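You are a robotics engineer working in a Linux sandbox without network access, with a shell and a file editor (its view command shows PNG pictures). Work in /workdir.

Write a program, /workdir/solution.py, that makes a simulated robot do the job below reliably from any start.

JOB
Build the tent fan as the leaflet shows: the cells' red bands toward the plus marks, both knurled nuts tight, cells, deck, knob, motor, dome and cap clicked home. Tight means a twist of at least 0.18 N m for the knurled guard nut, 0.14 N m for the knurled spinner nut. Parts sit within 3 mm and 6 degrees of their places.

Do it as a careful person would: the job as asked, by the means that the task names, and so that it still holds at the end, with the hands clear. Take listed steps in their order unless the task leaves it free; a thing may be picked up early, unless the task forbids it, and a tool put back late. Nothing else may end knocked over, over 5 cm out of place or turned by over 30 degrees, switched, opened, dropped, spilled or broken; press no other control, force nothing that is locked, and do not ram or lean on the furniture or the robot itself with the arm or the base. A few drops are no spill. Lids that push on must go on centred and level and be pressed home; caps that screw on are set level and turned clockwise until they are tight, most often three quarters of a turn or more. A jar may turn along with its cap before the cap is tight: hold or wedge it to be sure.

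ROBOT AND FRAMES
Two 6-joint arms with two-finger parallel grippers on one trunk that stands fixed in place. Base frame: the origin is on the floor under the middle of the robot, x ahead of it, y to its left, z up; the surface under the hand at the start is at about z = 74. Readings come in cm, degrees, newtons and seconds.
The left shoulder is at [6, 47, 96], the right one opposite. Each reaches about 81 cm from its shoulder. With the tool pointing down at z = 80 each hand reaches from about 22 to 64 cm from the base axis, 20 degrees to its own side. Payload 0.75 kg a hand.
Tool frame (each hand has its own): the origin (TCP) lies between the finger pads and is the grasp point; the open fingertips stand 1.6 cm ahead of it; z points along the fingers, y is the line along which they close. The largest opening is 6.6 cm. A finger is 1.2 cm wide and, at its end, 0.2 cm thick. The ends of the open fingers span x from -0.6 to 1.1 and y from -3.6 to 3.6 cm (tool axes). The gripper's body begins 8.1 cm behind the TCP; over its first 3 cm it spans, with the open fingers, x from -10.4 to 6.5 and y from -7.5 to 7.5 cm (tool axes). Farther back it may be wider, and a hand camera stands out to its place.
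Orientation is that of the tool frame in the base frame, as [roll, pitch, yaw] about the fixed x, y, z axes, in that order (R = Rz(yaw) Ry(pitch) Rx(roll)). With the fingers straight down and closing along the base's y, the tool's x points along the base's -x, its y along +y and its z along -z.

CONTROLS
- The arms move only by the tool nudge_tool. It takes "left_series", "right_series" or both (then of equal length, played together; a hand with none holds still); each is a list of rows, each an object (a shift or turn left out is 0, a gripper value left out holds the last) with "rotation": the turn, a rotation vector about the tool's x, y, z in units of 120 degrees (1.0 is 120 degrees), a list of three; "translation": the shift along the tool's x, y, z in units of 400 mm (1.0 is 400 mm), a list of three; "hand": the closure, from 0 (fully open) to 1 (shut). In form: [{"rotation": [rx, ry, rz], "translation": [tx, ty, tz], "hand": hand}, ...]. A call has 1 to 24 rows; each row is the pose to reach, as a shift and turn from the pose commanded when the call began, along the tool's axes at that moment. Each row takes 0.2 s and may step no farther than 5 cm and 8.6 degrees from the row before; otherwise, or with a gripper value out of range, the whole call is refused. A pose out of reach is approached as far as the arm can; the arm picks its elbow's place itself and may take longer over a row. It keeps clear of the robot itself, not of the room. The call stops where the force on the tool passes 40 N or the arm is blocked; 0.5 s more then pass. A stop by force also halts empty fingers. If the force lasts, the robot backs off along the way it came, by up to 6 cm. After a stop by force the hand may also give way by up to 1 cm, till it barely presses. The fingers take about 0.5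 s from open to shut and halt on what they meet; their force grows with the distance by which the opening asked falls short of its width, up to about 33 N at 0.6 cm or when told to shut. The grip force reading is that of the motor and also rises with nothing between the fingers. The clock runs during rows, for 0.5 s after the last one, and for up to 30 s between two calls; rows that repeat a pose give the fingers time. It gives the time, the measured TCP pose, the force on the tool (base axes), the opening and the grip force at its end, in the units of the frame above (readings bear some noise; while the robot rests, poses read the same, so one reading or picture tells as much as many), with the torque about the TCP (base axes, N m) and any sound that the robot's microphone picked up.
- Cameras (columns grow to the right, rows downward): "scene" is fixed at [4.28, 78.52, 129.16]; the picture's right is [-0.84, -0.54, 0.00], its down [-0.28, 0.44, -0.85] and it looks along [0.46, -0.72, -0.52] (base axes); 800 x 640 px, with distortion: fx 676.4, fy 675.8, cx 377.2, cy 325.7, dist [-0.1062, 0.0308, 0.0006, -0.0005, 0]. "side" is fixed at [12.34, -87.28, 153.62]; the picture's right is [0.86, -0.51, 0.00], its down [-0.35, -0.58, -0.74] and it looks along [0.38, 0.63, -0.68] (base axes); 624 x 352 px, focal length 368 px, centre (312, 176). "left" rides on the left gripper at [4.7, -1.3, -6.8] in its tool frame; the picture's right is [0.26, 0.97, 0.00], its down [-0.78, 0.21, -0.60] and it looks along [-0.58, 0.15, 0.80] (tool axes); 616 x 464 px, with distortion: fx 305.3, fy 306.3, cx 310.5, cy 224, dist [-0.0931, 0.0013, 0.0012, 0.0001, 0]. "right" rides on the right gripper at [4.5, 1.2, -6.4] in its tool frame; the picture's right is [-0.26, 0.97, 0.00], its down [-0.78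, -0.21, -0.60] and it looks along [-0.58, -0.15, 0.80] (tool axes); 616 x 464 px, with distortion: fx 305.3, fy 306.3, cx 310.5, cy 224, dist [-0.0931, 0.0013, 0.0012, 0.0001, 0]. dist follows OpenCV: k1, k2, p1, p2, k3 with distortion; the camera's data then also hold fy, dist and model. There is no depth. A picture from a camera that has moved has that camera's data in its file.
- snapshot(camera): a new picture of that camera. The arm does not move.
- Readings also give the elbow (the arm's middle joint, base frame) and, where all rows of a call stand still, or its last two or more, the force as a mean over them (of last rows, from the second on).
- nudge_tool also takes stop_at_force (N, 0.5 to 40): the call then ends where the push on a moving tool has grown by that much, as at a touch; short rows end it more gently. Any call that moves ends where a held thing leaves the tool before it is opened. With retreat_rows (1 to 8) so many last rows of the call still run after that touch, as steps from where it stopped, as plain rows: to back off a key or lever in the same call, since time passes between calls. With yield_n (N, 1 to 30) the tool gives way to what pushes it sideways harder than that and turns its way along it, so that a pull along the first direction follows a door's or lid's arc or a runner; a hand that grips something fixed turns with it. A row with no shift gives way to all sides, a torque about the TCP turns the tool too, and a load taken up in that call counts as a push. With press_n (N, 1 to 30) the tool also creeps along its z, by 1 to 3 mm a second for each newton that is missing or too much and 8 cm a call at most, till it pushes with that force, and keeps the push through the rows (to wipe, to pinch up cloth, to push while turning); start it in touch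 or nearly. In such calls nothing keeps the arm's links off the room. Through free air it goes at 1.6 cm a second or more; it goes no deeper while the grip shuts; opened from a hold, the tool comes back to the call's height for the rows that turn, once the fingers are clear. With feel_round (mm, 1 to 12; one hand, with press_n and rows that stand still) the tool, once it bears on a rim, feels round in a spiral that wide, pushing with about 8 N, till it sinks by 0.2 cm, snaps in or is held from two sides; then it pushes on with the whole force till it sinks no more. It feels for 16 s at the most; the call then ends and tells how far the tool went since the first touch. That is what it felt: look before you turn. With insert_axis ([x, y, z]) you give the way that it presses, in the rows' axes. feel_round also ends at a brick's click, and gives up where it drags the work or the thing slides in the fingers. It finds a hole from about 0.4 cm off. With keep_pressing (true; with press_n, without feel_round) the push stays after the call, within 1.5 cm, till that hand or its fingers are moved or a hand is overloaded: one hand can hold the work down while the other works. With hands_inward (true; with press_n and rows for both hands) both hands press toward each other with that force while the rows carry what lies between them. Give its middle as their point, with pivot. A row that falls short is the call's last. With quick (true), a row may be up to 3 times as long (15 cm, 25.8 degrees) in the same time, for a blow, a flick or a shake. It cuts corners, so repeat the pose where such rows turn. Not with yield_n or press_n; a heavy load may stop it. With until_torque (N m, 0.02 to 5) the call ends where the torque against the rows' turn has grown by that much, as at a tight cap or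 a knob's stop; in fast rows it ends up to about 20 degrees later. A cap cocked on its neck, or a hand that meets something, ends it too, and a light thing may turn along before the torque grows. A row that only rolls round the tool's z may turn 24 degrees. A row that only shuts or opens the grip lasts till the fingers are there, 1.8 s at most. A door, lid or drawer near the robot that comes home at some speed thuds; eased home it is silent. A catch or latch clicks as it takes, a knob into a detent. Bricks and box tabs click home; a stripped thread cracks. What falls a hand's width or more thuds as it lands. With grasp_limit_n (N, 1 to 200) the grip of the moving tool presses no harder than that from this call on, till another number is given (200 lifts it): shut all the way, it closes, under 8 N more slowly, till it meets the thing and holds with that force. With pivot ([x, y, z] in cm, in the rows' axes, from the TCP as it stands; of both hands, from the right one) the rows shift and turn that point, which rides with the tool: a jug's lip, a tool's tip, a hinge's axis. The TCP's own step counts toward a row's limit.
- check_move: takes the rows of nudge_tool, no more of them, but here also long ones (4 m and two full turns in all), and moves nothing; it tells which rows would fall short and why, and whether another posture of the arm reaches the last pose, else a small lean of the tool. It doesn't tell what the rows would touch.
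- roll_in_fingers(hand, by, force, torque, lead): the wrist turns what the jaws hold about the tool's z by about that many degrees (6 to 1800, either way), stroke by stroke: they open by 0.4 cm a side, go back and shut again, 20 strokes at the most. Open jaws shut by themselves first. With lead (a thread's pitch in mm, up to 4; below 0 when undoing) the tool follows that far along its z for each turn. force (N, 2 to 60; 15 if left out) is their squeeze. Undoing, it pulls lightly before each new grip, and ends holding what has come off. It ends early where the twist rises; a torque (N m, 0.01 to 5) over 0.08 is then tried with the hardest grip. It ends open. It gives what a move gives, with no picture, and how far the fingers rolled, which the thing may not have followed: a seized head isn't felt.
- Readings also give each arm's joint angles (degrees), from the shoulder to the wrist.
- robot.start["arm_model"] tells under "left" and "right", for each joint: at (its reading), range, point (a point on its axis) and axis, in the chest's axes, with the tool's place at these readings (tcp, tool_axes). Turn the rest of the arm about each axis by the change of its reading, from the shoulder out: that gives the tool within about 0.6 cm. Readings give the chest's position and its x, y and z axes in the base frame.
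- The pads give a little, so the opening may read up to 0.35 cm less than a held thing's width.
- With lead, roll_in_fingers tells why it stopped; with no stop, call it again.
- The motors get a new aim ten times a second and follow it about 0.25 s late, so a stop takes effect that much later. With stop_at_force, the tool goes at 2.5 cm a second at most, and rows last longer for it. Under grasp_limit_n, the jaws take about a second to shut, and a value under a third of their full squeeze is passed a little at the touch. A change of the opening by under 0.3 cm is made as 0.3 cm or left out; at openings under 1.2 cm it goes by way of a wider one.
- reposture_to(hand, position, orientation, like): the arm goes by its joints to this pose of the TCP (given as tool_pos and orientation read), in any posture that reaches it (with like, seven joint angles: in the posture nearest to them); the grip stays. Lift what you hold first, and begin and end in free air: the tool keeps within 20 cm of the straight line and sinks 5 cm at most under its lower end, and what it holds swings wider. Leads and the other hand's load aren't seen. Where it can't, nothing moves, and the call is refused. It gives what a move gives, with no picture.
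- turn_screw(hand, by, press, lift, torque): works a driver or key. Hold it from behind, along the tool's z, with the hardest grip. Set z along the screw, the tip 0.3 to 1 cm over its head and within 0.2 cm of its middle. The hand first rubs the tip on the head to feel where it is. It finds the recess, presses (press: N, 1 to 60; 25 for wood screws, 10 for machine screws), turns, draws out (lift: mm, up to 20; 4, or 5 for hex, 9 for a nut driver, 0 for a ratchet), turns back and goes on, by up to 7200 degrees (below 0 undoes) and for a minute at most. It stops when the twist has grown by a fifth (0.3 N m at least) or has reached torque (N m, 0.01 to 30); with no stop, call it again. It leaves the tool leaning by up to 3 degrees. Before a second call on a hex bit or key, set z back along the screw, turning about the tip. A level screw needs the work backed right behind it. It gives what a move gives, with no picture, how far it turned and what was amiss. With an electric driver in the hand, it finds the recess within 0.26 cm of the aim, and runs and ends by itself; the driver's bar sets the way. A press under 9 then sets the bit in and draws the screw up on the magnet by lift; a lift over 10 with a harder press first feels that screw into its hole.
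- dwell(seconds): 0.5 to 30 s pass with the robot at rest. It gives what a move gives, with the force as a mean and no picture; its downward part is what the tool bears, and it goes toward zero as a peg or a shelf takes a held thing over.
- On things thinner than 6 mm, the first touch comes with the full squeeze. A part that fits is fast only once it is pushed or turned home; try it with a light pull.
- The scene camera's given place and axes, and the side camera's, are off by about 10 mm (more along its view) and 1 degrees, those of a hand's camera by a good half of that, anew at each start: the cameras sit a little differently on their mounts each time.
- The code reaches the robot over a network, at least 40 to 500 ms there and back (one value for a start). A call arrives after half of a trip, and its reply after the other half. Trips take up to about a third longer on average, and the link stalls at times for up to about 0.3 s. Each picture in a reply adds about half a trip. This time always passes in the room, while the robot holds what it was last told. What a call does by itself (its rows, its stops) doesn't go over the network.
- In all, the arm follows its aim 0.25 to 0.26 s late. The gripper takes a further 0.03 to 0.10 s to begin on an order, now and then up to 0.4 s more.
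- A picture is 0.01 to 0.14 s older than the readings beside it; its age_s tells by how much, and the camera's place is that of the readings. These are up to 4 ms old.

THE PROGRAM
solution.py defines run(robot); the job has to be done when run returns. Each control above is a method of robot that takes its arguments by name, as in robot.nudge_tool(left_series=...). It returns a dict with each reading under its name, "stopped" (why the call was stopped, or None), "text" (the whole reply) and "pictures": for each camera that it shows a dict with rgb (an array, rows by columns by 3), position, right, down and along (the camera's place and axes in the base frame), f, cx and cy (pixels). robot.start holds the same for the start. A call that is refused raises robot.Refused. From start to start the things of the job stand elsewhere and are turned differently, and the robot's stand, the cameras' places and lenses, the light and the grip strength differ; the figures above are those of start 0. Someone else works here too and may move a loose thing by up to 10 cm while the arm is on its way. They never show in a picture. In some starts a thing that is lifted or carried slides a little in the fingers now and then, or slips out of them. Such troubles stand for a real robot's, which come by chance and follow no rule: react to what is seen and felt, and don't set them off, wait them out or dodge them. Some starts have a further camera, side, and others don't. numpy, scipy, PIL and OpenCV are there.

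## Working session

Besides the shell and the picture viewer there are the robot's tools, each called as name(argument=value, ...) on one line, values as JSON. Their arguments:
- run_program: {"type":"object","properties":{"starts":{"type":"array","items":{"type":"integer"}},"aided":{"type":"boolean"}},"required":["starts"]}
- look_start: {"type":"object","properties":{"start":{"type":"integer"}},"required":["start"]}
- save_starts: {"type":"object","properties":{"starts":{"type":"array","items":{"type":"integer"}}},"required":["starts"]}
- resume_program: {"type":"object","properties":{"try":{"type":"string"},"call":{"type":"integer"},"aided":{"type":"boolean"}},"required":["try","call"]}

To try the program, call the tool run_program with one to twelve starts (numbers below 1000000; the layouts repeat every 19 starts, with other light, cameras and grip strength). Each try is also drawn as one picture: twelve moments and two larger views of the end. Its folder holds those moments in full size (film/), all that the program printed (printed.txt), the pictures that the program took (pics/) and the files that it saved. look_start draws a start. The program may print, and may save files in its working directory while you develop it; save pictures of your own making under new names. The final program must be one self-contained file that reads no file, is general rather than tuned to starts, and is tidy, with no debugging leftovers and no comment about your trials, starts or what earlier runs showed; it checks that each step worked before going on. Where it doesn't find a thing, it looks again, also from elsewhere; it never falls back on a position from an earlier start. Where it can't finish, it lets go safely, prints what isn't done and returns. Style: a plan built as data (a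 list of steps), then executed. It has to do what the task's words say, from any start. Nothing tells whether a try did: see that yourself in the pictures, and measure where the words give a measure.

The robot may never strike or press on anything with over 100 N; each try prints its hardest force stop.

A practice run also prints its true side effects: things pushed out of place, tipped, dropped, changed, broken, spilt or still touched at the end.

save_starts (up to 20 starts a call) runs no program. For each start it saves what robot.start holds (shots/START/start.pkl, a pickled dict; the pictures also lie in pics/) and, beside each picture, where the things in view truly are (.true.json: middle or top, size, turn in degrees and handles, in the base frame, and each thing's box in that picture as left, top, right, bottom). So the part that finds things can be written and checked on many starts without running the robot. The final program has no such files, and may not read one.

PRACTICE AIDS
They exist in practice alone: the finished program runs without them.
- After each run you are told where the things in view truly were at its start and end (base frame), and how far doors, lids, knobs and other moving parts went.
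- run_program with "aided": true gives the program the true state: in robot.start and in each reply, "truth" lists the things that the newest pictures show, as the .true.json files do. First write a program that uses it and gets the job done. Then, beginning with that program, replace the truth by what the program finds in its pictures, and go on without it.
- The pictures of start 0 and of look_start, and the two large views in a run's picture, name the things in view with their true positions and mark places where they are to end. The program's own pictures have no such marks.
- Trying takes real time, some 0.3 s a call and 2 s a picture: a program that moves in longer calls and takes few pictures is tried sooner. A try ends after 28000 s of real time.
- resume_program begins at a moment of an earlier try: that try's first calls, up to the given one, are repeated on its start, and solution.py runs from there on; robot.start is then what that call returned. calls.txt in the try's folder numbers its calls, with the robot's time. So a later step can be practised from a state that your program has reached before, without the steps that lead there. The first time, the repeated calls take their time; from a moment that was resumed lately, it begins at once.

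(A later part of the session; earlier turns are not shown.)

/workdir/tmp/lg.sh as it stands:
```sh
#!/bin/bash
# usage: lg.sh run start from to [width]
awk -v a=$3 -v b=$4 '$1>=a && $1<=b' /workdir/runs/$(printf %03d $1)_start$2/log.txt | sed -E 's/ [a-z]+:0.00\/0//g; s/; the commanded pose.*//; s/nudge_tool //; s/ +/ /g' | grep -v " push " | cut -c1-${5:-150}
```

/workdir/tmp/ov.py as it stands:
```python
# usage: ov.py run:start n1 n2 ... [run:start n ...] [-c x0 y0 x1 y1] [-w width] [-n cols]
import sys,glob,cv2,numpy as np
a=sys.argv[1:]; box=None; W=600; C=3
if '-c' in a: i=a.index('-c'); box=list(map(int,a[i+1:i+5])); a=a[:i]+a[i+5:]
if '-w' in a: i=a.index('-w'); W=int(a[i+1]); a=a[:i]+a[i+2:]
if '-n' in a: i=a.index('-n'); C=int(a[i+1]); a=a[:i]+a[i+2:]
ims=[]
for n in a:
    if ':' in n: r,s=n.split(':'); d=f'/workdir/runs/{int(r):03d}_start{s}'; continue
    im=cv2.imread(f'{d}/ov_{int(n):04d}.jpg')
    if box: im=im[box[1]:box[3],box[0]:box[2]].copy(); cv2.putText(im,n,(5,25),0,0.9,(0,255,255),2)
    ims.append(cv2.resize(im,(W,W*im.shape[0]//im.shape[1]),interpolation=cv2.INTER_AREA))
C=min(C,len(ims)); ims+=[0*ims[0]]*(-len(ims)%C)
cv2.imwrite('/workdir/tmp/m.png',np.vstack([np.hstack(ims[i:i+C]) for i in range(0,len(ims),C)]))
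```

run_program(starts=[47,50,52,53,56,59,57,61,62,64,67,68], aided=true)

```text
start 47: the program ran to its end; ended at 1966 s after 1151 calls; force stops 0; side effects: none; picture: runs/051_start47/film.png
truly, at the start (base frame, cm): tent fan base middle [53.9, -0.3, 75.5], turned -167.0 degrees; speed board middle [37.0, 30.9, 75.6], turned 124.0 degrees; lamp sleeve middle [32.5, 40.8, 75.4], turned -96.0 degrees; rear guard bowl middle [52.5, 40.1, 75.9], turned -162.0 degrees; propeller middle [55.0, -17.5, 75.2], turned 97.0 degrees; red-banded cell middle [31.6, -4.9, 74.9], turned 159.0 degrees; red-banded cell middle [38.2, 13.8, 74.9], turned -87.0 degrees; red-banded cell middle [36.1, 5.8, 74.9], turned 78.0 degrees; red-banded cell middle [39.9, -14.6, 74.9], turned 6.0 degrees; motor deck middle [53.2, 16.9, 74.9], turned -93.0 degrees; speed knob middle [31.8, -31.0, 74.7], turned -155.0 degrees; fan motor middle [67.9, 13.5, 75.6], turned 28.0 degrees; knurled guard nut middle [39.4, -26.2, 74.6], turned 50.0 degrees; knurled spinner nut middle [52.8, -31.5, 74.8], turned -74.0 degrees; domed guard middle [59.3, -49.3, 76.1], turned 122.0 degrees; hub cap middle [43.2, -48.9, 74.7], turned -4.0 degrees
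truly, at the end (base frame, cm): tent fan base middle [41.3, -57.5, 75.5], turned 24.0 degrees; speed board middle [44.3, -60.9, 76.8], turned 22.0 degrees; lamp sleeve middle [41.4, -57.5, 78.8], turned 139.0 degrees; rear guard bowl middle [41.3, -57.5, 82.3], turned 114.0 degrees; propeller middle [41.3, -57.3, 83.5], turned 23.0 degrees; red-banded cell middle [44.4, -54.0, 75.5], turned 23.0 degrees; red-banded cell middle [41.9, -55.2, 75.5], turned 23.0 degrees; red-banded cell middle [39.3, -56.3, 75.5], turned 23.0 degrees; red-banded cell middle [36.7, -57.4, 75.6], turned 24.0 degrees; motor deck middle [41.3, -57.5, 77.5], turned 24.0 degrees; speed knob middle [47.0, -59.8, 78.2], turned 56.0 degrees; fan motor middle [41.3, -57.5, 81.5], turned 24.0 degrees; knurled guard nut middle [41.3, -57.5, 81.3], turned -2.0 degrees; knurled spinner nut middle [41.3, -57.5, 85.5], turned -106.0 degrees; domed guard middle [41.3, -57.5, 85.8], turned 97.0 degrees; hub cap middle [41.3, -57.5, 88.0], turned -25.0 degrees
tighten the spinner nut: the fingers slid off the spinner
The fan is built.

start 50: the program ran to its end; ended at 1066 s after 804 calls; force stops 1, the hardest at 40 N; side effects: none; picture: runs/051_start50/film.png
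truly, at the start (base frame, cm): tent fan base middle [41.9, -2.1, 75.5], turned -8.0 degrees; speed board middle [27.5, 18.7, 75.6], turned 25.0 degrees; lamp sleeve middle [31.7, 44.8, 75.4], turned -116.0 degrees; rear guard bowl middle [63.4, 43.5, 75.9], turned 95.0 degrees; propeller middle [44.6, -26.0, 75.2], turned 155.0 degrees; red-banded cell middle [27.5, 32.4, 74.9], turned -159.0 degrees; red-banded cell middle [30.6, 9.3, 74.9], turned -69.0 degrees; red-banded cell middle [41.1, 24.7, 74.9], turned -31.0 degrees; red-banded cell middle [38.9, 10.3, 74.9], turned 61.0 degrees; motor deck middle [55.8, 14.1, 74.9], turned 1.0 degrees; speed knob middle [52.3, 2.4, 74.7], turned 171.0 degrees; fan motor middle [53.6, 27.2, 75.6], turned -31.0 degrees; knurled guard nut middle [56.5, -6.5, 74.6], turned 51.0 degrees; knurled spinner nut middle [32.5, -28.1, 74.8], turned -92.0 degrees; domed guard middle [45.7, -47.0, 76.1], turned 147.0 degrees; hub cap middle [60.3, -18.8, 74.7], turned -172.0 degrees
truly, at the end (base frame, cm): tent fan base middle [46.3, 53.1, 75.5], turned 83.0 degrees; speed board middle [50.6, 53.8, 76.8], turned 83.0 degrees; lamp sleeve middle [31.7, 44.8, 75.4], turned -116.0 degrees; rear guard bowl middle [63.4, 43.5, 75.9], turned 95.0 degrees; propeller middle [44.6, -26.0, 75.2], turned 155.0 degrees; red-banded cell middle [43.9, 49.2, 75.5], turned 83.0 degrees; red-banded cell middle [44.5, 54.8, 75.6], turned 83.0 degrees; red-banded cell middle [44.9, 57.5, 75.5], turned 83.0 degrees; red-banded cell middle [44.2, 52.0, 75.5], turned 83.0 degrees; motor deck middle [46.3, 53.1, 77.5], turned 83.0 degrees; speed knob middle [51.0, 56.7, 78.2], turned -150.0 degrees; fan motor middle [44.3, 53.4, 80.9], turned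 -98.0 degrees; knurled guard nut middle [56.5, -6.5, 74.6], turned 51.0 degrees; knurled spinner nut middle [32.5, -28.1, 74.8], turned -92.0 degrees; domed guard middle [45.7, -47.0, 76.1], turned 147.0 degrees; hub cap middle [60.3, -18.8, 74.7], turned -172.0 degrees
fit the motor: the motor does not go in
fit the motor: the base is not where it was
fit the motor: the base is not where it was
fit the motor: the base is not where it was
fit the motor: the base is not where it was
Not done: fit the motor; fit the sleeve; fit the guard bowl; fit the guard nut; tighten the guard nut; fit the propeller; fit the spinner nut; tighten the spinner nut; fit the dome; fit the cap; press everything home

start 52: the program ran to its end; ended at 208 s after 91 calls; force stops 0; side effects: none; picture: runs/051_start52/film.png
truly, at the start (base frame, cm): tent fan base middle [48.2, 6.4, 75.5], turned -62.0 degrees; speed board middle [36.0, -15.5, 75.6], turned -141.0 degrees; lamp sleeve middle [41.6, 38.3, 75.4], turned 11.0 degrees; rear guard bowl middle [60.7, 46.7, 75.9], turned 102.0 degrees; propeller middle [49.0, -11.5, 75.2], turned -9.0 degrees; red-banded cell middle [31.0, 45.1, 74.9], turned -20.0 degrees; red-banded cell middle [34.5, 34.4, 74.9], turned -177.0 degrees; red-banded cell middle [29.5, -4.6, 74.9], turned -175.0 degrees; red-banded cell middle [28.6, 15.7, 74.9], turned 153.0 degrees; motor deck middle [47.5, 25.0, 74.9], turned -7.0 degrees; speed knob middle [35.7, -6.5, 74.7], turned 42.0 degrees; fan motor middle [40.5, 49.6, 75.6], turned -101.0 degrees; knurled guard nut middle [30.1, 7.8, 74.6], turned -32.0 degrees; knurled spinner nut middle [27.1, -11.6, 74.8], turned -43.0 degrees; domed guard middle [45.8, -39.3,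 76.1], turned -107.0 degrees; hub cap middle [32.0, -27.0, 74.7], turned 80.0 degrees
truly, at the end (base frame, cm): tent fan base middle [48.2, 6.4, 75.5], turned -62.0 degrees; speed board middle [36.0, -15.5, 75.6], turned -141.0 degrees; lamp sleeve middle [41.6, 38.3, 75.4], turned 11.0 degrees; rear guard bowl middle [60.7, 46.7, 75.9], turned 102.0 degrees; propeller middle [49.0, -11.5, 75.2], turned -9.0 degrees; red-banded cell middle [31.0, 45.1, 74.9], turned -20.0 degrees; red-banded cell middle [34.5, 34.4, 74.9], turned -177.0 degrees; red-banded cell middle [29.5, -4.6, 74.9], turned -175.0 degrees; red-banded cell middle [28.6, 15.7, 74.9], turned 153.0 degrees; motor deck middle [47.5, 25.0, 74.9], turned -7.0 degrees; speed knob middle [35.7, -6.5, 74.7], turned 42.0 degrees; fan motor middle [40.9, 49.6, 75.7], turned -11.0 degrees; knurled guard nut middle [30.1, 7.8, 74.6], turned -32.0 degrees; knurled spinner nut middle [27.1, -11.6, 74.8], turned -43.0 degrees; domed guard middle [45.8, -39.3, 76.1], turned -107.0 degrees; hub cap middle [32.0, -27.0, 74.7], turned 80.0 degrees
bring the base there: the fingers missed the motor
bring the base there: the motor is not where it was
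bring the base there: the motor is not where it was
bring the base there: the motor is not where it was
bring the base there: the motor is not where it was
Not done: bring the base there; fit cell 1; fit cell 4; fit cell 2; fit cell 3; fit the speed board; fit the deck; fit the knob; fit the motor; fit the sleeve; fit the guard bowl; fit the guard nut; tighten the guard nut; fit the propeller; fit the spinner nut; tighten the spinner nut; fit the dome; fit the cap; press everything home

start 53: the program ran to its end; ended at 1927 s after 1196 calls; force stops 1, the hardest at 40 N; side effects: none; picture: runs/051_start53/film.png
truly, at the start (base frame, cm): tent fan base middle [42.5, -4.9, 75.5], turned -92.0 degrees; speed board middle [28.9, -13.2, 75.6], turned -25.0 degrees; lamp sleeve middle [41.2, 35.6, 75.4], turned -152.0 degrees; rear guard bowl middle [58.3, 39.7, 75.9], turned -73.0 degrees; propeller middle [48.4, -21.2, 75.2], turned -14.0 degrees; red-banded cell middle [39.6, 20.7, 74.9], turned -73.0 degrees; red-banded cell middle [56.1, 2.5, 74.9], turned -140.0 degrees; red-banded cell middle [45.8, 5.7, 74.9], turned -71.0 degrees; red-banded cell middle [29.2, 30.6, 74.9], turned 117.0 degrees; motor deck middle [52.4, 17.2, 74.9], turned -169.0 degrees; speed knob middle [31.2, -29.7, 74.7], turned 70.0 degrees; fan motor middle [37.8, 46.9, 75.6], turned 143.0 degrees; knurled guard nut middle [28.4, -22.9, 74.6], turned 172.0 degrees; knurled spinner nut middle [36.4, -49.0, 74.8], turned -78.0 degrees; domed guard middle [55.9, -41.4, 76.1], turned -96.0 degrees; hub cap middle [27.7, -42.0, 74.7], turned -119.0 degrees
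truly, at the end (base frame, cm): tent fan base middle [43.3, 49.1, 75.5], turned -79.0 degrees; speed board middle [39.3, 47.0, 76.8], turned -78.0 degrees; lamp sleeve middle [43.3, 49.0, 78.8], turned -139.0 degrees; rear guard bowl middle [43.3, 49.0, 82.3], turned -63.0 degrees; propeller middle [43.2, 49.1, 83.5], turned 67.0 degrees; red-banded cell middle [45.9, 45.3, 75.5], turned -79.0 degrees; red-banded cell middle [45.4, 48.0, 75.5], turned -80.0 degrees; red-banded cell middle [44.9, 50.8, 75.5], turned -80.0 degrees; red-banded cell middle [44.4, 53.5, 75.5], turned -79.0 degrees; motor deck middle [43.3, 49.1, 77.5], turned -80.0 degrees; speed knob middle [40.0, 44.1, 78.2], turned 147.0 degrees; fan motor middle [43.3, 49.1, 81.5], turned 9.0 degrees; knurled guard nut middle [43.3, 49.1, 81.3], turned -118.0 degrees; knurled spinner nut middle [43.3, 49.1, 85.5], turned 47.0 degrees; domed guard middle [43.3, 49.0, 85.8], turned 10.0 degrees; hub cap middle [43.3, 49.0, 88.0], turned -21.0 degrees
tighten the spinner nut: the fingers slid off the spinner
tighten the spinner nut: the fingers slid off the spinner
tighten the spinner nut: the fingers slid off the spinner
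The fan is built.

start 56: the program ran to its end; ended at 1686 s after 1249 calls; force stops 1, the hardest at 43 N; side effects: none; picture: runs/051_start56/film.png
truly, at the start (base frame, cm): tent fan base middle [49.5, -9.0, 75.5], turned -90.0 degrees; speed board middle [36.8, -11.0, 75.6], turned -56.0 degrees; lamp sleeve middle [37.1, 8.0, 75.4], turned -5.0 degrees; rear guard bowl middle [54.3, 36.6, 75.9], turned -128.0 degrees; propeller middle [55.6, -26.1, 75.2], turned 162.0 degrees; red-banded cell middle [47.7, 21.2, 74.9], turned -91.0 degrees; red-banded cell middle [66.1, 20.8, 74.9], turned 137.0 degrees; red-banded cell middle [39.5, 22.3, 74.9], turned -179.0 degrees; red-banded cell middle [32.9, -21.7, 74.9], turned -15.0 degrees; motor deck middle [58.0, 7.8, 74.9], turned -103.0 degrees; speed knob middle [61.6, -12.6, 74.7], turned -71.0 degrees; fan motor middle [33.7, 44.5, 75.6], turned -131.0 degrees; knurled guard nut middle [32.1, -43.4, 74.6], turned -128.0 degrees; knurled spinner nut middle [41.0, -37.9, 74.8], turned 15.0 degrees; domed guard middle [67.8, -54.6, 76.1], turned 148.0 degrees; hub cap middle [44.6, -49.5, 74.7], turned -108.0 degrees
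truly, at the end (base frame, cm): tent fan base middle [45.1, -63.3, 75.5], turned 171.0 degrees; speed board middle [44.6, -58.9, 76.8], turned 171.0 degrees; lamp sleeve middle [45.1, -63.3, 78.8], turned -95.0 degrees; rear guard bowl middle [45.1, -63.3, 82.3], turned -112.0 degrees; propeller middle [45.1, -63.1, 83.5], turned -20.0 degrees; red-banded cell middle [40.6, -64.5, 75.5], turned 171.0 degrees; red-banded cell middle [43.4, -64.9, 75.5], turned 171.0 degrees; red-banded cell middle [46.1, -65.4, 75.5], turned 171.0 degrees; red-banded cell middle [48.9, -65.8, 75.5], turned 171.0 degrees; motor deck middle [45.1, -63.3, 77.5], turned 171.0 degrees; speed knob middle [41.6, -58.5, 78.2], turned -86.0 degrees; fan motor middle [45.1, -63.3, 81.5], turned -11.0 degrees; knurled guard nut middle [45.1, -63.3, 81.3], turned -161.0 degrees; knurled spinner nut middle [45.1, -63.3, 85.5], turned -19.0 degrees; domed guard middle [45.1, -63.3, 85.8], turned 143.0 degrees; hub cap middle [45.1, -63.3, 88.0], turned 143.0 degrees
bring the base there: the base is not where it was
fit the dome: the right arm was stopped: stopped in row 9 (right hand): the held thing left the tool; the commanded pose is now the measured one
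The fan is built.

start 59: the program ran to its end; ended at 2971 s after 1995 calls; force stops 0; side effects: none; picture: runs/051_start59/film.png
truly, at the start (base frame, cm): tent fan base middle [59.5, -8.6, 75.5], turned 153.0 degrees; speed board middle [42.4, -42.2, 75.6], turned -38.0 degrees; lamp sleeve middle [42.9, -9.4, 75.4], turned -3.0 degrees; rear guard bowl middle [51.4, 32.0, 75.9], turned -175.0 degrees; propeller middle [56.0, -26.8, 75.2], turned 175.0 degrees; red-banded cell middle [66.4, 13.7, 74.9], turned -125.0 degrees; red-banded cell middle [33.0, 31.8, 74.9], turned 80.0 degrees; red-banded cell middle [40.4, 11.3, 74.9], turned -168.0 degrees; red-banded cell middle [43.5, -17.0, 74.9], turned -91.0 degrees; motor deck middle [51.5, 10.5, 74.9], turned -90.0 degrees; speed knob middle [31.9, 14.3, 74.7], turned -84.0 degrees; fan motor middle [33.8, 1.5, 75.6], turned -82.0 degrees; knurled guard nut middle [33.7, -7.1, 74.6], turned 171.0 degrees; knurled spinner nut middle [46.0, -25.4, 74.8], turned 89.0 degrees; domed guard middle [61.2, -50.6, 76.1], turned -10.0 degrees; hub cap middle [38.7, -54.4, 74.7], turned 31.0 degrees
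truly, at the end (base frame, cm): tent fan base middle [46.1, -63.7, 75.5], turned 36.0 degrees; lamp sleeve middle [46.2, -63.7, 78.8], turned -79.0 degrees; rear guard bowl middle [46.0, -63.8, 82.3], turned -169.0 degrees; propeller middle [46.3, -63.7, 83.5], turned -78.0 degrees; red-banded cell middle [43.9, -63.0, 75.5], turned 36.0 degrees; red-banded cell middle [46.1, -61.4, 75.5], turned 36.0 degrees; red-banded cell middle [48.4, -59.7, 75.5], turned 36.0 degrees; red-banded cell middle [41.6, -64.7, 75.5], turned 36.0 degrees; motor deck middle [46.1, -63.7, 77.5], turned 36.0 degrees; speed knob middle [52.0, -64.8, 78.2], turned 154.0 degrees; fan motor middle [46.1, -63.7, 81.6], turned -57.0 degrees; knurled guard nut middle [46.1, -63.7, 81.3], turned 61.0 degrees; knurled spinner nut middle [46.1, -63.7, 85.6], turned 48.0 degrees; domed guard middle [46.0, -63.8, 85.8], turned -30.0 degrees; hub cap middle [46.0, -63.8, 88.0], turned -39.0 degrees
fit cell 3: the left arm cannot reach
fit the cap: the cap does not go in
fit the cap: the cap does not go in
fit the cap: the cap does not go in
fit the cap: the cap does not go in
The fan is built.

start 57: the program ran to its end; ended at 1610 s after 1229 calls; force stops 0; side effects: none; picture: runs/051_start57/film.png
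truly, at the start (base frame, cm): tent fan base middle [48.9, -5.3, 75.5], turned 173.0 degrees; speed board middle [31.8, -26.1, 75.6], turned 35.0 degrees; lamp sleeve middle [32.1, 27.2, 75.4], turned -17.0 degrees; rear guard bowl middle [67.5, 27.7, 75.9], turned -94.0 degrees; propeller middle [58.6, -38.3, 75.2], turned 93.0 degrees; red-banded cell middle [40.1, 45.9, 74.9], turned -164.0 degrees; red-banded cell middle [33.2, 14.8, 74.9], turned 26.0 degrees; red-banded cell middle [40.2, 8.1, 74.9], turned -46.0 degrees; red-banded cell middle [31.8, 4.8, 74.9], turned -137.0 degrees; motor deck middle [51.5, 10.5, 74.9], turned -90.0 degrees; speed knob middle [59.9, -15.3, 74.7], turned -37.0 degrees; fan motor middle [44.1, 29.3, 75.6], turned 135.0 degrees; knurled guard nut middle [51.0, -23.2, 74.6], turned 59.0 degrees; knurled spinner nut middle [45.9, -35.5, 74.8], turned 30.0 degrees; domed guard middle [48.1, -58.6, 76.1], turned 72.0 degrees; hub cap middle [42.9, -27.6, 74.7], turned 50.0 degrees
truly, at the end (base frame, cm): tent fan base middle [51.6, 43.1, 75.5], turned 159.0 degrees; speed board middle [52.0, 47.5, 76.8], turned 160.0 degrees; lamp sleeve middle [51.6, 43.2, 78.8], turned 19.0 degrees; rear guard bowl middle [51.6, 43.0, 82.3], turned -149.0 degrees; propeller middle [51.4, 43.1, 83.5], turned 100.0 degrees; red-banded cell middle [54.8, 39.8, 75.5], turned 159.0 degrees; red-banded cell middle [47.0, 42.9, 75.5], turned 158.0 degrees; red-banded cell middle [52.2, 40.8, 75.5], turned 158.0 degrees; red-banded cell middle [49.6, 41.8, 75.6], turned 158.0 degrees; motor deck middle [51.6, 43.1, 77.5], turned 158.0 degrees; speed knob middle [49.2, 48.5, 78.2], turned 39.0 degrees; fan motor middle [51.6, 43.1, 81.5], turned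 66.0 degrees; knurled guard nut middle [51.6, 43.1, 81.3], turned -123.0 degrees; knurled spinner nut middle [51.6, 43.1, 85.5], turned 31.0 degrees; domed guard middle [51.6, 43.0, 85.8], turned -165.0 degrees; hub cap middle [51.6, 43.0, 88.0], turned 174.0 degrees
tighten the spinner nut: the fingers slid off the spinner
The fan is built.

start 61: the program ran to its end; ended at 195 s after 76 calls; force stops 0; side effects: none; picture: runs/051_start61/film.png
truly, at the start (base frame, cm): tent fan base middle [58.3, 0.7, 75.5], turned 111.0 degrees; speed board middle [37.7, 7.9, 75.6], turned 111.0 degrees; lamp sleeve middle [38.3, 34.5, 75.4], turned -104.0 degrees; rear guard bowl middle [59.4, 41.9, 75.9], turned -15.0 degrees; propeller middle [60.8, -18.0, 75.2], turned 178.0 degrees; red-banded cell middle [41.5, 50.3, 74.9], turned 64.0 degrees; red-banded cell middle [42.2, 24.7, 74.9], turned 161.0 degrees; red-banded cell middle [35.6, 17.5, 74.9], turned 166.0 degrees; red-banded cell middle [45.4, 13.5, 74.9], turned 59.0 degrees; motor deck middle [62.4, 20.8, 74.9], turned -102.0 degrees; speed knob middle [42.4, -29.3, 74.7], turned 48.0 degrees; fan motor middle [38.9, 43.7, 75.6], turned -11.0 degrees; knurled guard nut middle [37.6, -17.3, 74.6], turned -50.0 degrees; knurled spinner nut middle [46.3, -43.5, 74.8], turned 120.0 degrees; domed guard middle [71.0, -35.5, 76.1], turned -90.0 degrees; hub cap middle [47.1, -13.8, 74.7], turned 18.0 degrees
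truly, at the end (base frame, cm): tent fan base middle [64.0, 1.6, 75.5], turned 110.0 degrees; speed board middle [37.7, 7.9, 75.6], turned 111.0 degrees; lamp sleeve middle [38.3, 34.5, 75.4], turned -104.0 degrees; rear guard bowl middle [59.4, 41.9, 75.9], turned -15.0 degrees; propeller middle [60.8, -18.0, 75.2], turned 178.0 degrees; red-banded cell middle [41.5, 50.3, 74.9], turned 64.0 degrees; red-banded cell middle [42.2, 24.7, 74.9], turned 161.0 degrees; red-banded cell middle [35.6, 17.5, 74.9], turned 166.0 degrees; red-banded cell middle [45.4, 13.5, 74.9], turned 59.0 degrees; motor deck middle [62.4, 20.8, 74.9], turned -102.0 degrees; speed knob middle [42.4, -29.3, 74.7], turned 48.0 degrees; fan motor middle [38.9, 43.7, 75.6], turned -11.0 degrees; knurled guard nut middle [37.6, -17.3, 74.6], turned -50.0 degrees; knurled spinner nut middle [46.3, -43.5, 74.8], turned 120.0 degrees; domed guard middle [71.0, -35.5, 76.1], turned -90.0 degrees; hub cap middle [47.1, -13.8, 74.7], turned 18.0 degrees
bring the base there: the base is not where it was
bring the base there: the base is not where it was
bring the base there: the base is not where it was
bring the base there: the base is not where it was
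bring the base there: the base is not where it was
Not done: bring the base there; fit cell 1; fit cell 4; fit cell 2; fit cell 3; fit the speed board; fit the deck; fit the knob; fit the motor; fit the sleeve; fit the guard bowl; fit the guard nut; tighten the guard nut; fit the propeller; fit the spinner nut; tighten the spinner nut; fit the dome; fit the cap; press everything home

start 62: the program ran to its end; ended at 1634 s after 1130 calls; force stops 0; side effects: none; picture: runs/051_start62/film.png
truly, at the start (base frame, cm): tent fan base middle [56.2, -10.9, 75.5], turned -120.0 degrees; speed board middle [39.5, -10.9, 75.6], turned -84.0 degrees; lamp sleeve middle [33.0, 38.0, 75.4], turned 33.0 degrees; rear guard bowl middle [59.6, 35.2, 75.9], turned 167.0 degrees; propeller middle [55.2, -29.1, 75.2], turned -83.0 degrees; red-banded cell middle [59.9, 10.4, 74.9], turned 158.0 degrees; red-banded cell middle [34.9, 5.5, 74.9], turned -87.0 degrees; red-banded cell middle [42.1, 28.6, 74.9], turned 55.0 degrees; red-banded cell middle [39.0, -23.3, 74.9], turned -12.0 degrees; motor deck middle [47.6, 11.4, 74.9], turned -100.0 degrees; speed knob middle [34.4, -24.4, 74.7], turned -172.0 degrees; fan motor middle [33.8, 26.1, 75.6], turned -97.0 degrees; knurled guard nut middle [41.8, -49.1, 74.6], turned -55.0 degrees; knurled spinner nut middle [45.1, -25.9, 74.8], turned 4.0 degrees; domed guard middle [59.3, -53.8, 76.1], turned -138.0 degrees; hub cap middle [33.1, -33.1, 74.7], turned 27.0 degrees
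truly, at the end (base frame, cm): tent fan base middle [41.3, -61.6, 75.5], turned 159.0 degrees; lamp sleeve middle [41.4, -61.6, 78.8], turned -92.0 degrees; rear guard bowl middle [41.4, -61.6, 82.3], turned 101.0 degrees; propeller middle [41.5, -61.8, 83.5], turned -134.0 degrees; red-banded cell middle [41.9, -63.9, 75.6], turned 160.0 degrees; red-banded cell middle [36.7, -61.9, 75.5], turned 159.0 degrees; red-banded cell middle [39.3, -62.9, 75.5], turned 158.0 degrees; motor deck middle [41.3, -61.6, 77.5], turned 159.0 degrees; speed knob middle [39.0, -56.1, 78.2], turned 132.0 degrees; fan motor middle [41.3, -61.6, 81.5], turned 68.0 degrees; knurled guard nut middle [41.3, -61.6, 81.3], turned -174.0 degrees; knurled spinner nut middle [41.3, -61.6, 85.5], turned -47.0 degrees; domed guard middle [41.4, -61.6, 85.8], turned -148.0 degrees; hub cap middle [41.4, -61.6, 88.0], turned -25.0 degrees
The fan is built.

start 64: the program ran to its end; ended at 1703 s after 1168 calls; force stops 0; side effects: none; picture: runs/051_start64/film.png
truly, at the start (base frame, cm): tent fan base middle [48.2, -15.1, 75.5], turned 165.0 degrees; speed board middle [33.3, -21.2, 75.6], turned 151.0 degrees; lamp sleeve middle [43.6, 20.5, 75.4], turned 103.0 degrees; rear guard bowl middle [59.6, 38.3, 75.9], turned 154.0 degrees; propeller middle [57.0, -34.7, 75.2], turned 67.0 degrees; red-banded cell middle [35.5, 12.0, 74.9], turned -87.0 degrees; red-banded cell middle [33.9, 33.5, 74.9], turned 44.0 degrees; red-banded cell middle [34.2, 24.3, 74.9], turned 34.0 degrees; red-banded cell middle [34.8, 3.9, 74.9], turned -59.0 degrees; motor deck middle [50.9, 3.6, 74.9], turned -88.0 degrees; speed knob middle [63.5, -10.3, 74.7], turned -47.0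 degrees; fan motor middle [43.0, 35.5, 75.6], turned 157.0 degrees; knurled guard nut middle [62.5, -16.0, 74.6], turned 178.0 degrees; knurled spinner nut middle [43.3, -28.3, 74.8], turned -28.0 degrees; domed guard middle [62.9, -57.6, 76.1], turned -118.0 degrees; hub cap middle [33.7, -51.5, 74.7], turned -35.0 degrees
truly, at the end (base frame, cm): tent fan base middle [42.3, -61.0, 75.5], turned 65.0 degrees; speed board middle [46.8, -61.6, 76.8], turned 65.0 degrees; lamp sleeve middle [42.2, -61.0, 78.8], turned -15.0 degrees; rear guard bowl middle [42.3, -61.1, 82.3], turned 65.0 degrees; propeller middle [42.3, -60.8, 83.5], turned 12.0 degrees; red-banded cell middle [42.3, -56.4, 75.5], turned 66.0 degrees; red-banded cell middle [41.2, -58.9, 75.5], turned 66.0 degrees; red-banded cell middle [40.0, -61.5, 75.5], turned 65.0 degrees; red-banded cell middle [38.8, -64.0, 75.5], turned 65.0 degrees; motor deck middle [42.3, -61.0, 77.5], turned 65.0 degrees; speed knob middle [48.0, -58.9, 78.2], turned 96.0 degrees; fan motor middle [42.3, -61.0, 81.5], turned 65.0 degrees; knurled guard nut middle [42.3, -61.0, 81.3], turned 83.0 degrees; knurled spinner nut middle [42.3, -61.0, 85.5], turned -70.0 degrees; domed guard middle [42.3, -61.1, 85.8], turned -78.0 degrees; hub cap middle [42.3, -61.1, 88.0], turned -175.0 degrees
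The fan is built.

start 67: the program ran to its end; ended at 2011 s after 1299 calls; force stops 0; side effects: none; picture: runs/051_start67/film.png
truly, at the start (base frame, cm): tent fan base middle [61.1, -8.3, 75.5], turned -159.0 degrees; speed board middle [63.0, -22.9, 75.6], turned 77.0 degrees; lamp sleeve middle [35.9, 17.9, 75.4], turned -100.0 degrees; rear guard bowl middle [69.4, 32.6, 75.9], turned 87.0 degrees; propeller middle [46.8, -35.1, 75.2], turned -73.0 degrees; red-banded cell middle [56.7, 14.9, 74.9], turned -15.0 degrees; red-banded cell middle [39.6, 35.9, 74.9], turned 95.0 degrees; red-banded cell middle [64.0, 10.2, 74.9], turned 6.0 degrees; red-banded cell middle [35.1, -12.9, 74.9], turned -116.0 degrees; motor deck middle [41.0, 3.7, 74.9], turned 27.0 degrees; speed knob middle [36.3, -23.0, 74.7], turned -10.0 degrees; fan motor middle [33.9, 43.4, 75.6], turned -120.0 degrees; knurled guard nut middle [46.2, -16.4, 74.6], turned -14.0 degrees; knurled spinner nut middle [62.4, -47.4, 74.8], turned -34.0 degrees; domed guard middle [44.9, -58.2, 76.1], turned 109.0 degrees; hub cap middle [33.4, -41.9, 74.7], turned 17.0 degrees
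truly, at the end (base frame, cm): tent fan base middle [51.2, 43.7, 75.5], turned -79.0 degrees; speed board middle [47.2, 41.6, 76.8], turned -77.0 degrees; lamp sleeve middle [51.1, 43.7, 78.8], turned -58.0 degrees; rear guard bowl middle [51.3, 43.6, 82.3], turned 29.0 degrees; propeller middle [51.2, 43.8, 83.5], turned -17.0 degrees; red-banded cell middle [53.9, 39.9, 75.5], turned -79.0 degrees; red-banded cell middle [52.2, 48.2, 75.5], turned -79.0 degrees; red-banded cell middle [52.8, 45.4, 75.5], turned -79.0 degrees; red-banded cell middle [53.3, 42.7, 75.5], turned -79.0 degrees; motor deck middle [51.2, 43.7, 77.5], turned -79.0 degrees; speed knob middle [47.9, 38.7, 78.2], turned 149.0 degrees; knurled guard nut middle [51.2, 43.7, 81.3], turned -25.0 degrees; knurled spinner nut middle [51.2, 43.7, 85.5], turned 152.0 degrees; domed guard middle [51.3, 43.6, 85.8], turned -117.0 degrees; hub cap middle [51.3, 43.6, 88.0], turned 123.0 degrees
tighten the spinner nut: the fingers slid off the spinner
tighten the spinner nut: the fingers slid off the spinner
The fan is built.

start 68: the program ran to its end; ended at 1469 s after 1128 calls; force stops 0; side effects: none; picture: runs/051_start68/film.png
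truly, at the start (base frame, cm): tent fan base middle [52.1, 4.3, 75.5], turned 2.0 degrees; speed board middle [37.7, 3.7, 75.6], turned -25.0 degrees; lamp sleeve middle [30.4, 32.9, 75.4], turned 61.0 degrees; rear guard bowl middle [45.0, 44.2, 75.9], turned -5.0 degrees; propeller middle [41.1, -12.7, 75.2], turned -4.0 degrees; red-banded cell middle [32.1, 12.4, 74.9], turned 100.0 degrees; red-banded cell middle [30.6, 47.4, 74.9], turned -168.0 degrees; red-banded cell middle [34.5, 19.2, 74.9], turned -97.0 degrees; red-banded cell middle [37.7, -23.7, 74.9], turned -67.0 degrees; motor deck middle [46.9, 21.0, 74.9], turned -89.0 degrees; speed knob middle [27.8, -10.7, 74.7], turned 107.0 degrees; fan motor middle [59.3, 34.2, 75.6], turned 92.0 degrees; knurled guard nut middle [27.0, -1.7, 74.6], turned 7.0 degrees; knurled spinner nut middle [38.9, -33.1, 74.8], turned 22.0 degrees; domed guard middle [56.4, -35.3, 76.1], turned -86.0 degrees; hub cap middle [26.9, -33.4, 74.7], turned 19.0 degrees
truly, at the end (base frame, cm): tent fan base middle [46.8, 39.6, 75.5], turned 65.0 degrees; speed board middle [51.2, 38.9, 76.8], turned 63.0 degrees; lamp sleeve middle [46.8, 39.5, 78.8], turned 83.0 degrees; rear guard bowl middle [46.8, 39.5, 82.3], turned -9.0 degrees; propeller middle [46.6, 39.6, 83.5], turned 64.0 degrees; red-banded cell middle [44.5, 39.1, 75.5], turned 65.0 degrees; red-banded cell middle [43.3, 36.6, 75.5], turned 65.0 degrees; red-banded cell middle [46.9, 44.2, 75.5], turned 64.0 degrees; red-banded cell middle [45.7, 41.6, 75.5], turned 64.0 degrees; motor deck middle [46.8, 39.6, 77.5], turned 65.0 degrees; speed knob middle [52.6, 41.5, 78.2], turned -176.0 degrees; fan motor middle [46.8, 39.6, 81.5], turned -118.0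 degrees; knurled guard nut middle [46.8, 39.6, 81.3], turned 57.0 degrees; knurled spinner nut middle [46.8, 39.6, 85.5], turned 99.0 degrees; domed guard middle [46.8, 39.5, 85.8], turned 8.0 degrees; hub cap middle [46.8, 39.5, 88.0], turned 86.0 degrees
The fan is built.
```

```bash
cd /workdir; tmp/lg.sh 51 61 18 50 150; echo; tmp/lg.sh 51 52 18 62 170
```

```text
 18 see r fin:0.49/282 dome:0.84/20 prop:0.83/69 spin:0.93/19 knob:0.92/19 
 18 ===== 1 choose where to build 125 s
 18 ===== 2 bring the base there 125 s
 18 find base
 21 see l fin:0.58/286 base:0.85/448 boar:0.02/11 cell:0.51/44 
 21 pick base right at [58.12 -0.04 75.72] tilt 35 q [ 42. 58. 57. -23. 33. 37.]
 25 see r fin:0.25/328 deck:0.25/68 base:0.23/235 base!6.1
 25 TROUBLE bring the base there the base is not where it was
 25 recover 
 28 find deck MISSED
 31 see l fin:0.62/292 deck:0.90/261 
 31 find base MISSED
 33 see l fin:0.52/294 base:0.78/383 cell:0.49/40 
 33 pick base right at [63.85 0.83 75.77] tilt 42 q [ 40. 67. 41. -26. 33. 37.]
 38 see r fin:0.27/327 base:0.48/220 
 38 TROUBLE bring the base there the base is not where it was
 38 recover 
 41 find base
 44 see l fin:0.59/287 base:0.82/456 
 44 pick base right at [63.83 0.81 75.78] tilt 42 q [ 40. 67. 42. -26. 33. 37.]
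 49 see r fin:0.26/330 base:0.45/215 
 49 TROUBLE bring the base there the base is not where it was
 49 recover 

 18 see r fin:0.88/280 dome:0.91/292 
 18 ===== 1 choose where to build 128 s
 18 ===== 2 bring the base there 128 s
 18 find base
 21 see l fin:0.47/257 base:0.88/426 
 21 find motor
 23 see l fin:0.41/253 moto:0.80/104 
 23 pick motor left at [41.27 50.1 75.52] tilt 35 q [ 11. 27. 122. -50. 47. -47.]
 27 see l fin:0.32/264 
 29 see l fin:0.33/267 
 31 see l fin:0.34/265 
 33 land short -0.03 F 2.6
 34 shut 200 w 0.0
 34 TROUBLE bring the base there the fingers missed the motor
 34 recover 
 38 find base
 41 see l fin:0.46/254 base:0.88/433 
 41 find motor
 43 see l fin:0.46/256 moto:0.71/84 
 43 pick motor left at [41.84 50.09 75.46] tilt 35 q [ 11. 26. 122. -49. 47. 131.]
 47 see l fin:0.30/338 moto:0.30/205 cell:0.12/104 
 47 TROUBLE bring the base there the motor is not where it was
 47 recover 
 50 find cell MISSED
 53 see l fin:0.29/256 cell:0.86/12 cell:0.89/48 cell:0.83/70 
 53 find base
 55 see l fin:0.49/255 base:0.88/413 
 55 find motor
 57 see l fin:0.43/257 moto:0.76/101 
 57 pick motor left at [41.89 50.02 75.45] tilt 35 q [ 10. 26. 123. -51. 46. 130.]
 60 see l fin:0.33/339 moto:0.33/200 cell:0.15/111 
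 60 TROUBLE bring the base there the motor is not where it was
 60 recover 
```

```bash
cd /workdir && for d in runs/045_start* runs/049_start* runs/051_start*; do echo "$d $(grep ' see ' $d/log.txt | head -8 | sed -E 's/.*see (.) fin:([0-9.]+).*/\1\2/' | tr '\n' ' ')  | med $(grep ' see l' $d/log.txt | sed -E 's/.*fin:([0-9.]+).*/\1/' | sort | awk '{a[NR]=$1} END{print a[int(NR/2)]}') $(grep ' see r' $d/log.txt | sed -E 's/.*fin:([0-9.]+).*/\1/' | sort | awk '{a[NR]=$1} END{print a[int(NR/2)]}')"; done; ./py tmp/ov.py 51:52 3 31 -w 800 -n 2; cp tmp/m.png tmp/m1.png; ./py tmp/ov.py 51:61 12 38 -w 800 -n 2; ./py -c "
import cv2,numpy as np
cv2.imwrite('tmp/m.png',np.vstack([cv2.imread('tmp/m1.png'),cv2.imread('tmp/m.png')]))"
```

```text
runs/045_start19 l0.84 l0.90 l0.87 l0.84 r0.80 r0.85 r0.86 r0.87   | med 0.82 0.87
runs/045_start23 l0.85 l0.87 l0.90 l0.83 r0.89 r0.87 r0.89 r0.84   | med 0.83 0.89
runs/045_start24 l0.64 l0.65 l0.68 l0.60 r0.85 r0.77 r0.90 r0.87   | med 0.65 0.84
runs/045_start26 l0.76 l0.77 l0.74 l0.74 r0.73 r0.60 r0.64 r0.61   | med 0.76 0.64
runs/045_start27 l0.64 l0.67 l0.67 l0.66 r0.84 r0.87 r0.91 r0.87   | med 0.65 0.86
runs/045_start29 l0.86 l0.90 l0.88 l0.84 r0.84 r0.83 r0.90 r0.85   | med 0.83 0.87
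runs/045_start30 l0.83 l0.84 l0.90 l0.84 r0.80 r0.69 r0.90 r0.82   | med 0.84 0.87
runs/045_start32 l0.83 l0.88 l0.86 l0.82 r0.83 r0.84 r0.90 r0.88   | med 0.83 0.88
runs/045_start34 l0.86 l0.84 l0.90 l0.86 r0.88 r0.74 r0.90 r0.87   | med 0.81 0.87
runs/045_start35 l0.75 l0.88 l0.90 l0.86 r0.86 r0.80 r0.88 r0.86   | med 0.85 0.87
runs/045_start39 l0.86 l0.88 l0.84 l0.82 r0.87 r0.83 r0.89 r0.87   | med 0.84 0.87
runs/045_start40 l0.90 l0.90 l0.89 l0.83 r0.86 r0.86 r0.91 r0.87   | med 0.87 0.83
runs/049_start41 l0.78 l0.85 l0.90 l0.89 r0.88 r0.88 r0.90 r0.87   | med 0.80 0.88
runs/049_start44 l0.82 l0.85 l0.89 l0.86 r0.86 r0.76 r0.91 r0.88   | med 0.88 0.85
runs/049_start46 l0.75 l0.88 l0.89 l0.88 r0.86 r0.84 r0.92 r0.88   | med 0.86 0.88
runs/049_start47 l0.79 l0.89 l0.89 l0.85 r0.88 r0.82 r0.91 r0.89   | med 0.89 0.83
runs/049_start50 l0.74 l0.75 l0.78 l0.77 r0.79 r0.75 r0.87 r0.87   | med 0.74 0.86
runs/049_start51 l0.83 l0.88 l0.89 l0.85 r0.80 r0.84 r0.88 r0.84   | med 0.82 0.87
runs/049_start52 l0.50 l0.86 l0.91 l0.90 r0.88 r0.81 r0.90 r0.88   | med 0.85 0.87
runs/049_start53 l0.85 l0.84 l0.92 l0.87 r0.80 r0.75 r0.90 r0.89   | med 0.86 0.89
runs/049_start55 l0.91 l0.91 l0.86 l0.85 r0.87 r0.79 r0.87 r0.87   | med 0.88 0.83
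runs/049_start56 l0.49 l0.89 l0.89 l0.82 r0.76 r0.77 r0.91 r0.89   | med 0.86 0.85
runs/049_start58 l0.88 l0.90 l0.87 l0.82 r0.88 r0.84 r0.89 r0.86   | med 0.86 0.84
runs/049_start59 l0.85 l0.90 l0.88 l0.83 r0.76 r0.74 r0.78 r0.76   | med 0.84 0.71
runs/051_start47 l0.81 l0.89 l0.89 l0.85 r0.88 r0.83 r0.91 r0.89   | med 0.86 0.86
runs/051_start50 l0.73 l0.76 l0.78 l0.77 r0.79 r0.75 r0.88 r0.87   | med 0.69 0.87
runs/051_start52 l0.50 l0.45 l0.46 l0.46 r0.88 r0.81 r0.89 r0.88   | med 0.42 0.88
runs/051_start53 l0.85 l0.85 l0.92 l0.87 r0.80 r0.76 r0.91 r0.89   | med 0.85 0.89
runs/051_start56 l0.48 l0.89 l0.89 l0.81 r0.77 r0.79 r0.91 r0.89   | med 0.87 0.85
runs/051_start57 l0.76 l0.89 l0.88 l0.84 r0.80 r0.85 r0.85 r0.87   | med 0.80 0.85
runs/051_start59 l0.84 l0.90 l0.88 l0.83 r0.77 r0.73 r0.78 r0.77   | med 0.83 0.73
runs/051_start61 l0.70 l0.61 l0.60 l0.59 r0.63 r0.60 r0.62 r0.49   | med 0.59 0.28
runs/051_start62 l0.88 l0.88 l0.89 l0.86 r0.82 r0.76 r0.90 r0.87   | med 0.89 0.84
runs/051_start64 l0.75 l0.79 l0.77 l0.76 r0.89 r0.86 r0.90 r0.83   | med 0.75 0.83
runs/051_start67 l0.88 l0.90 l0.85 l0.84 r0.84 r0.83 r0.90 r0.84   | med 0.84 0.87
runs/051_start68 l0.86 l0.87 l0.90 l0.85 r0.82 r0.80 r0.90 r0.87   | med 0.85 0.87
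```

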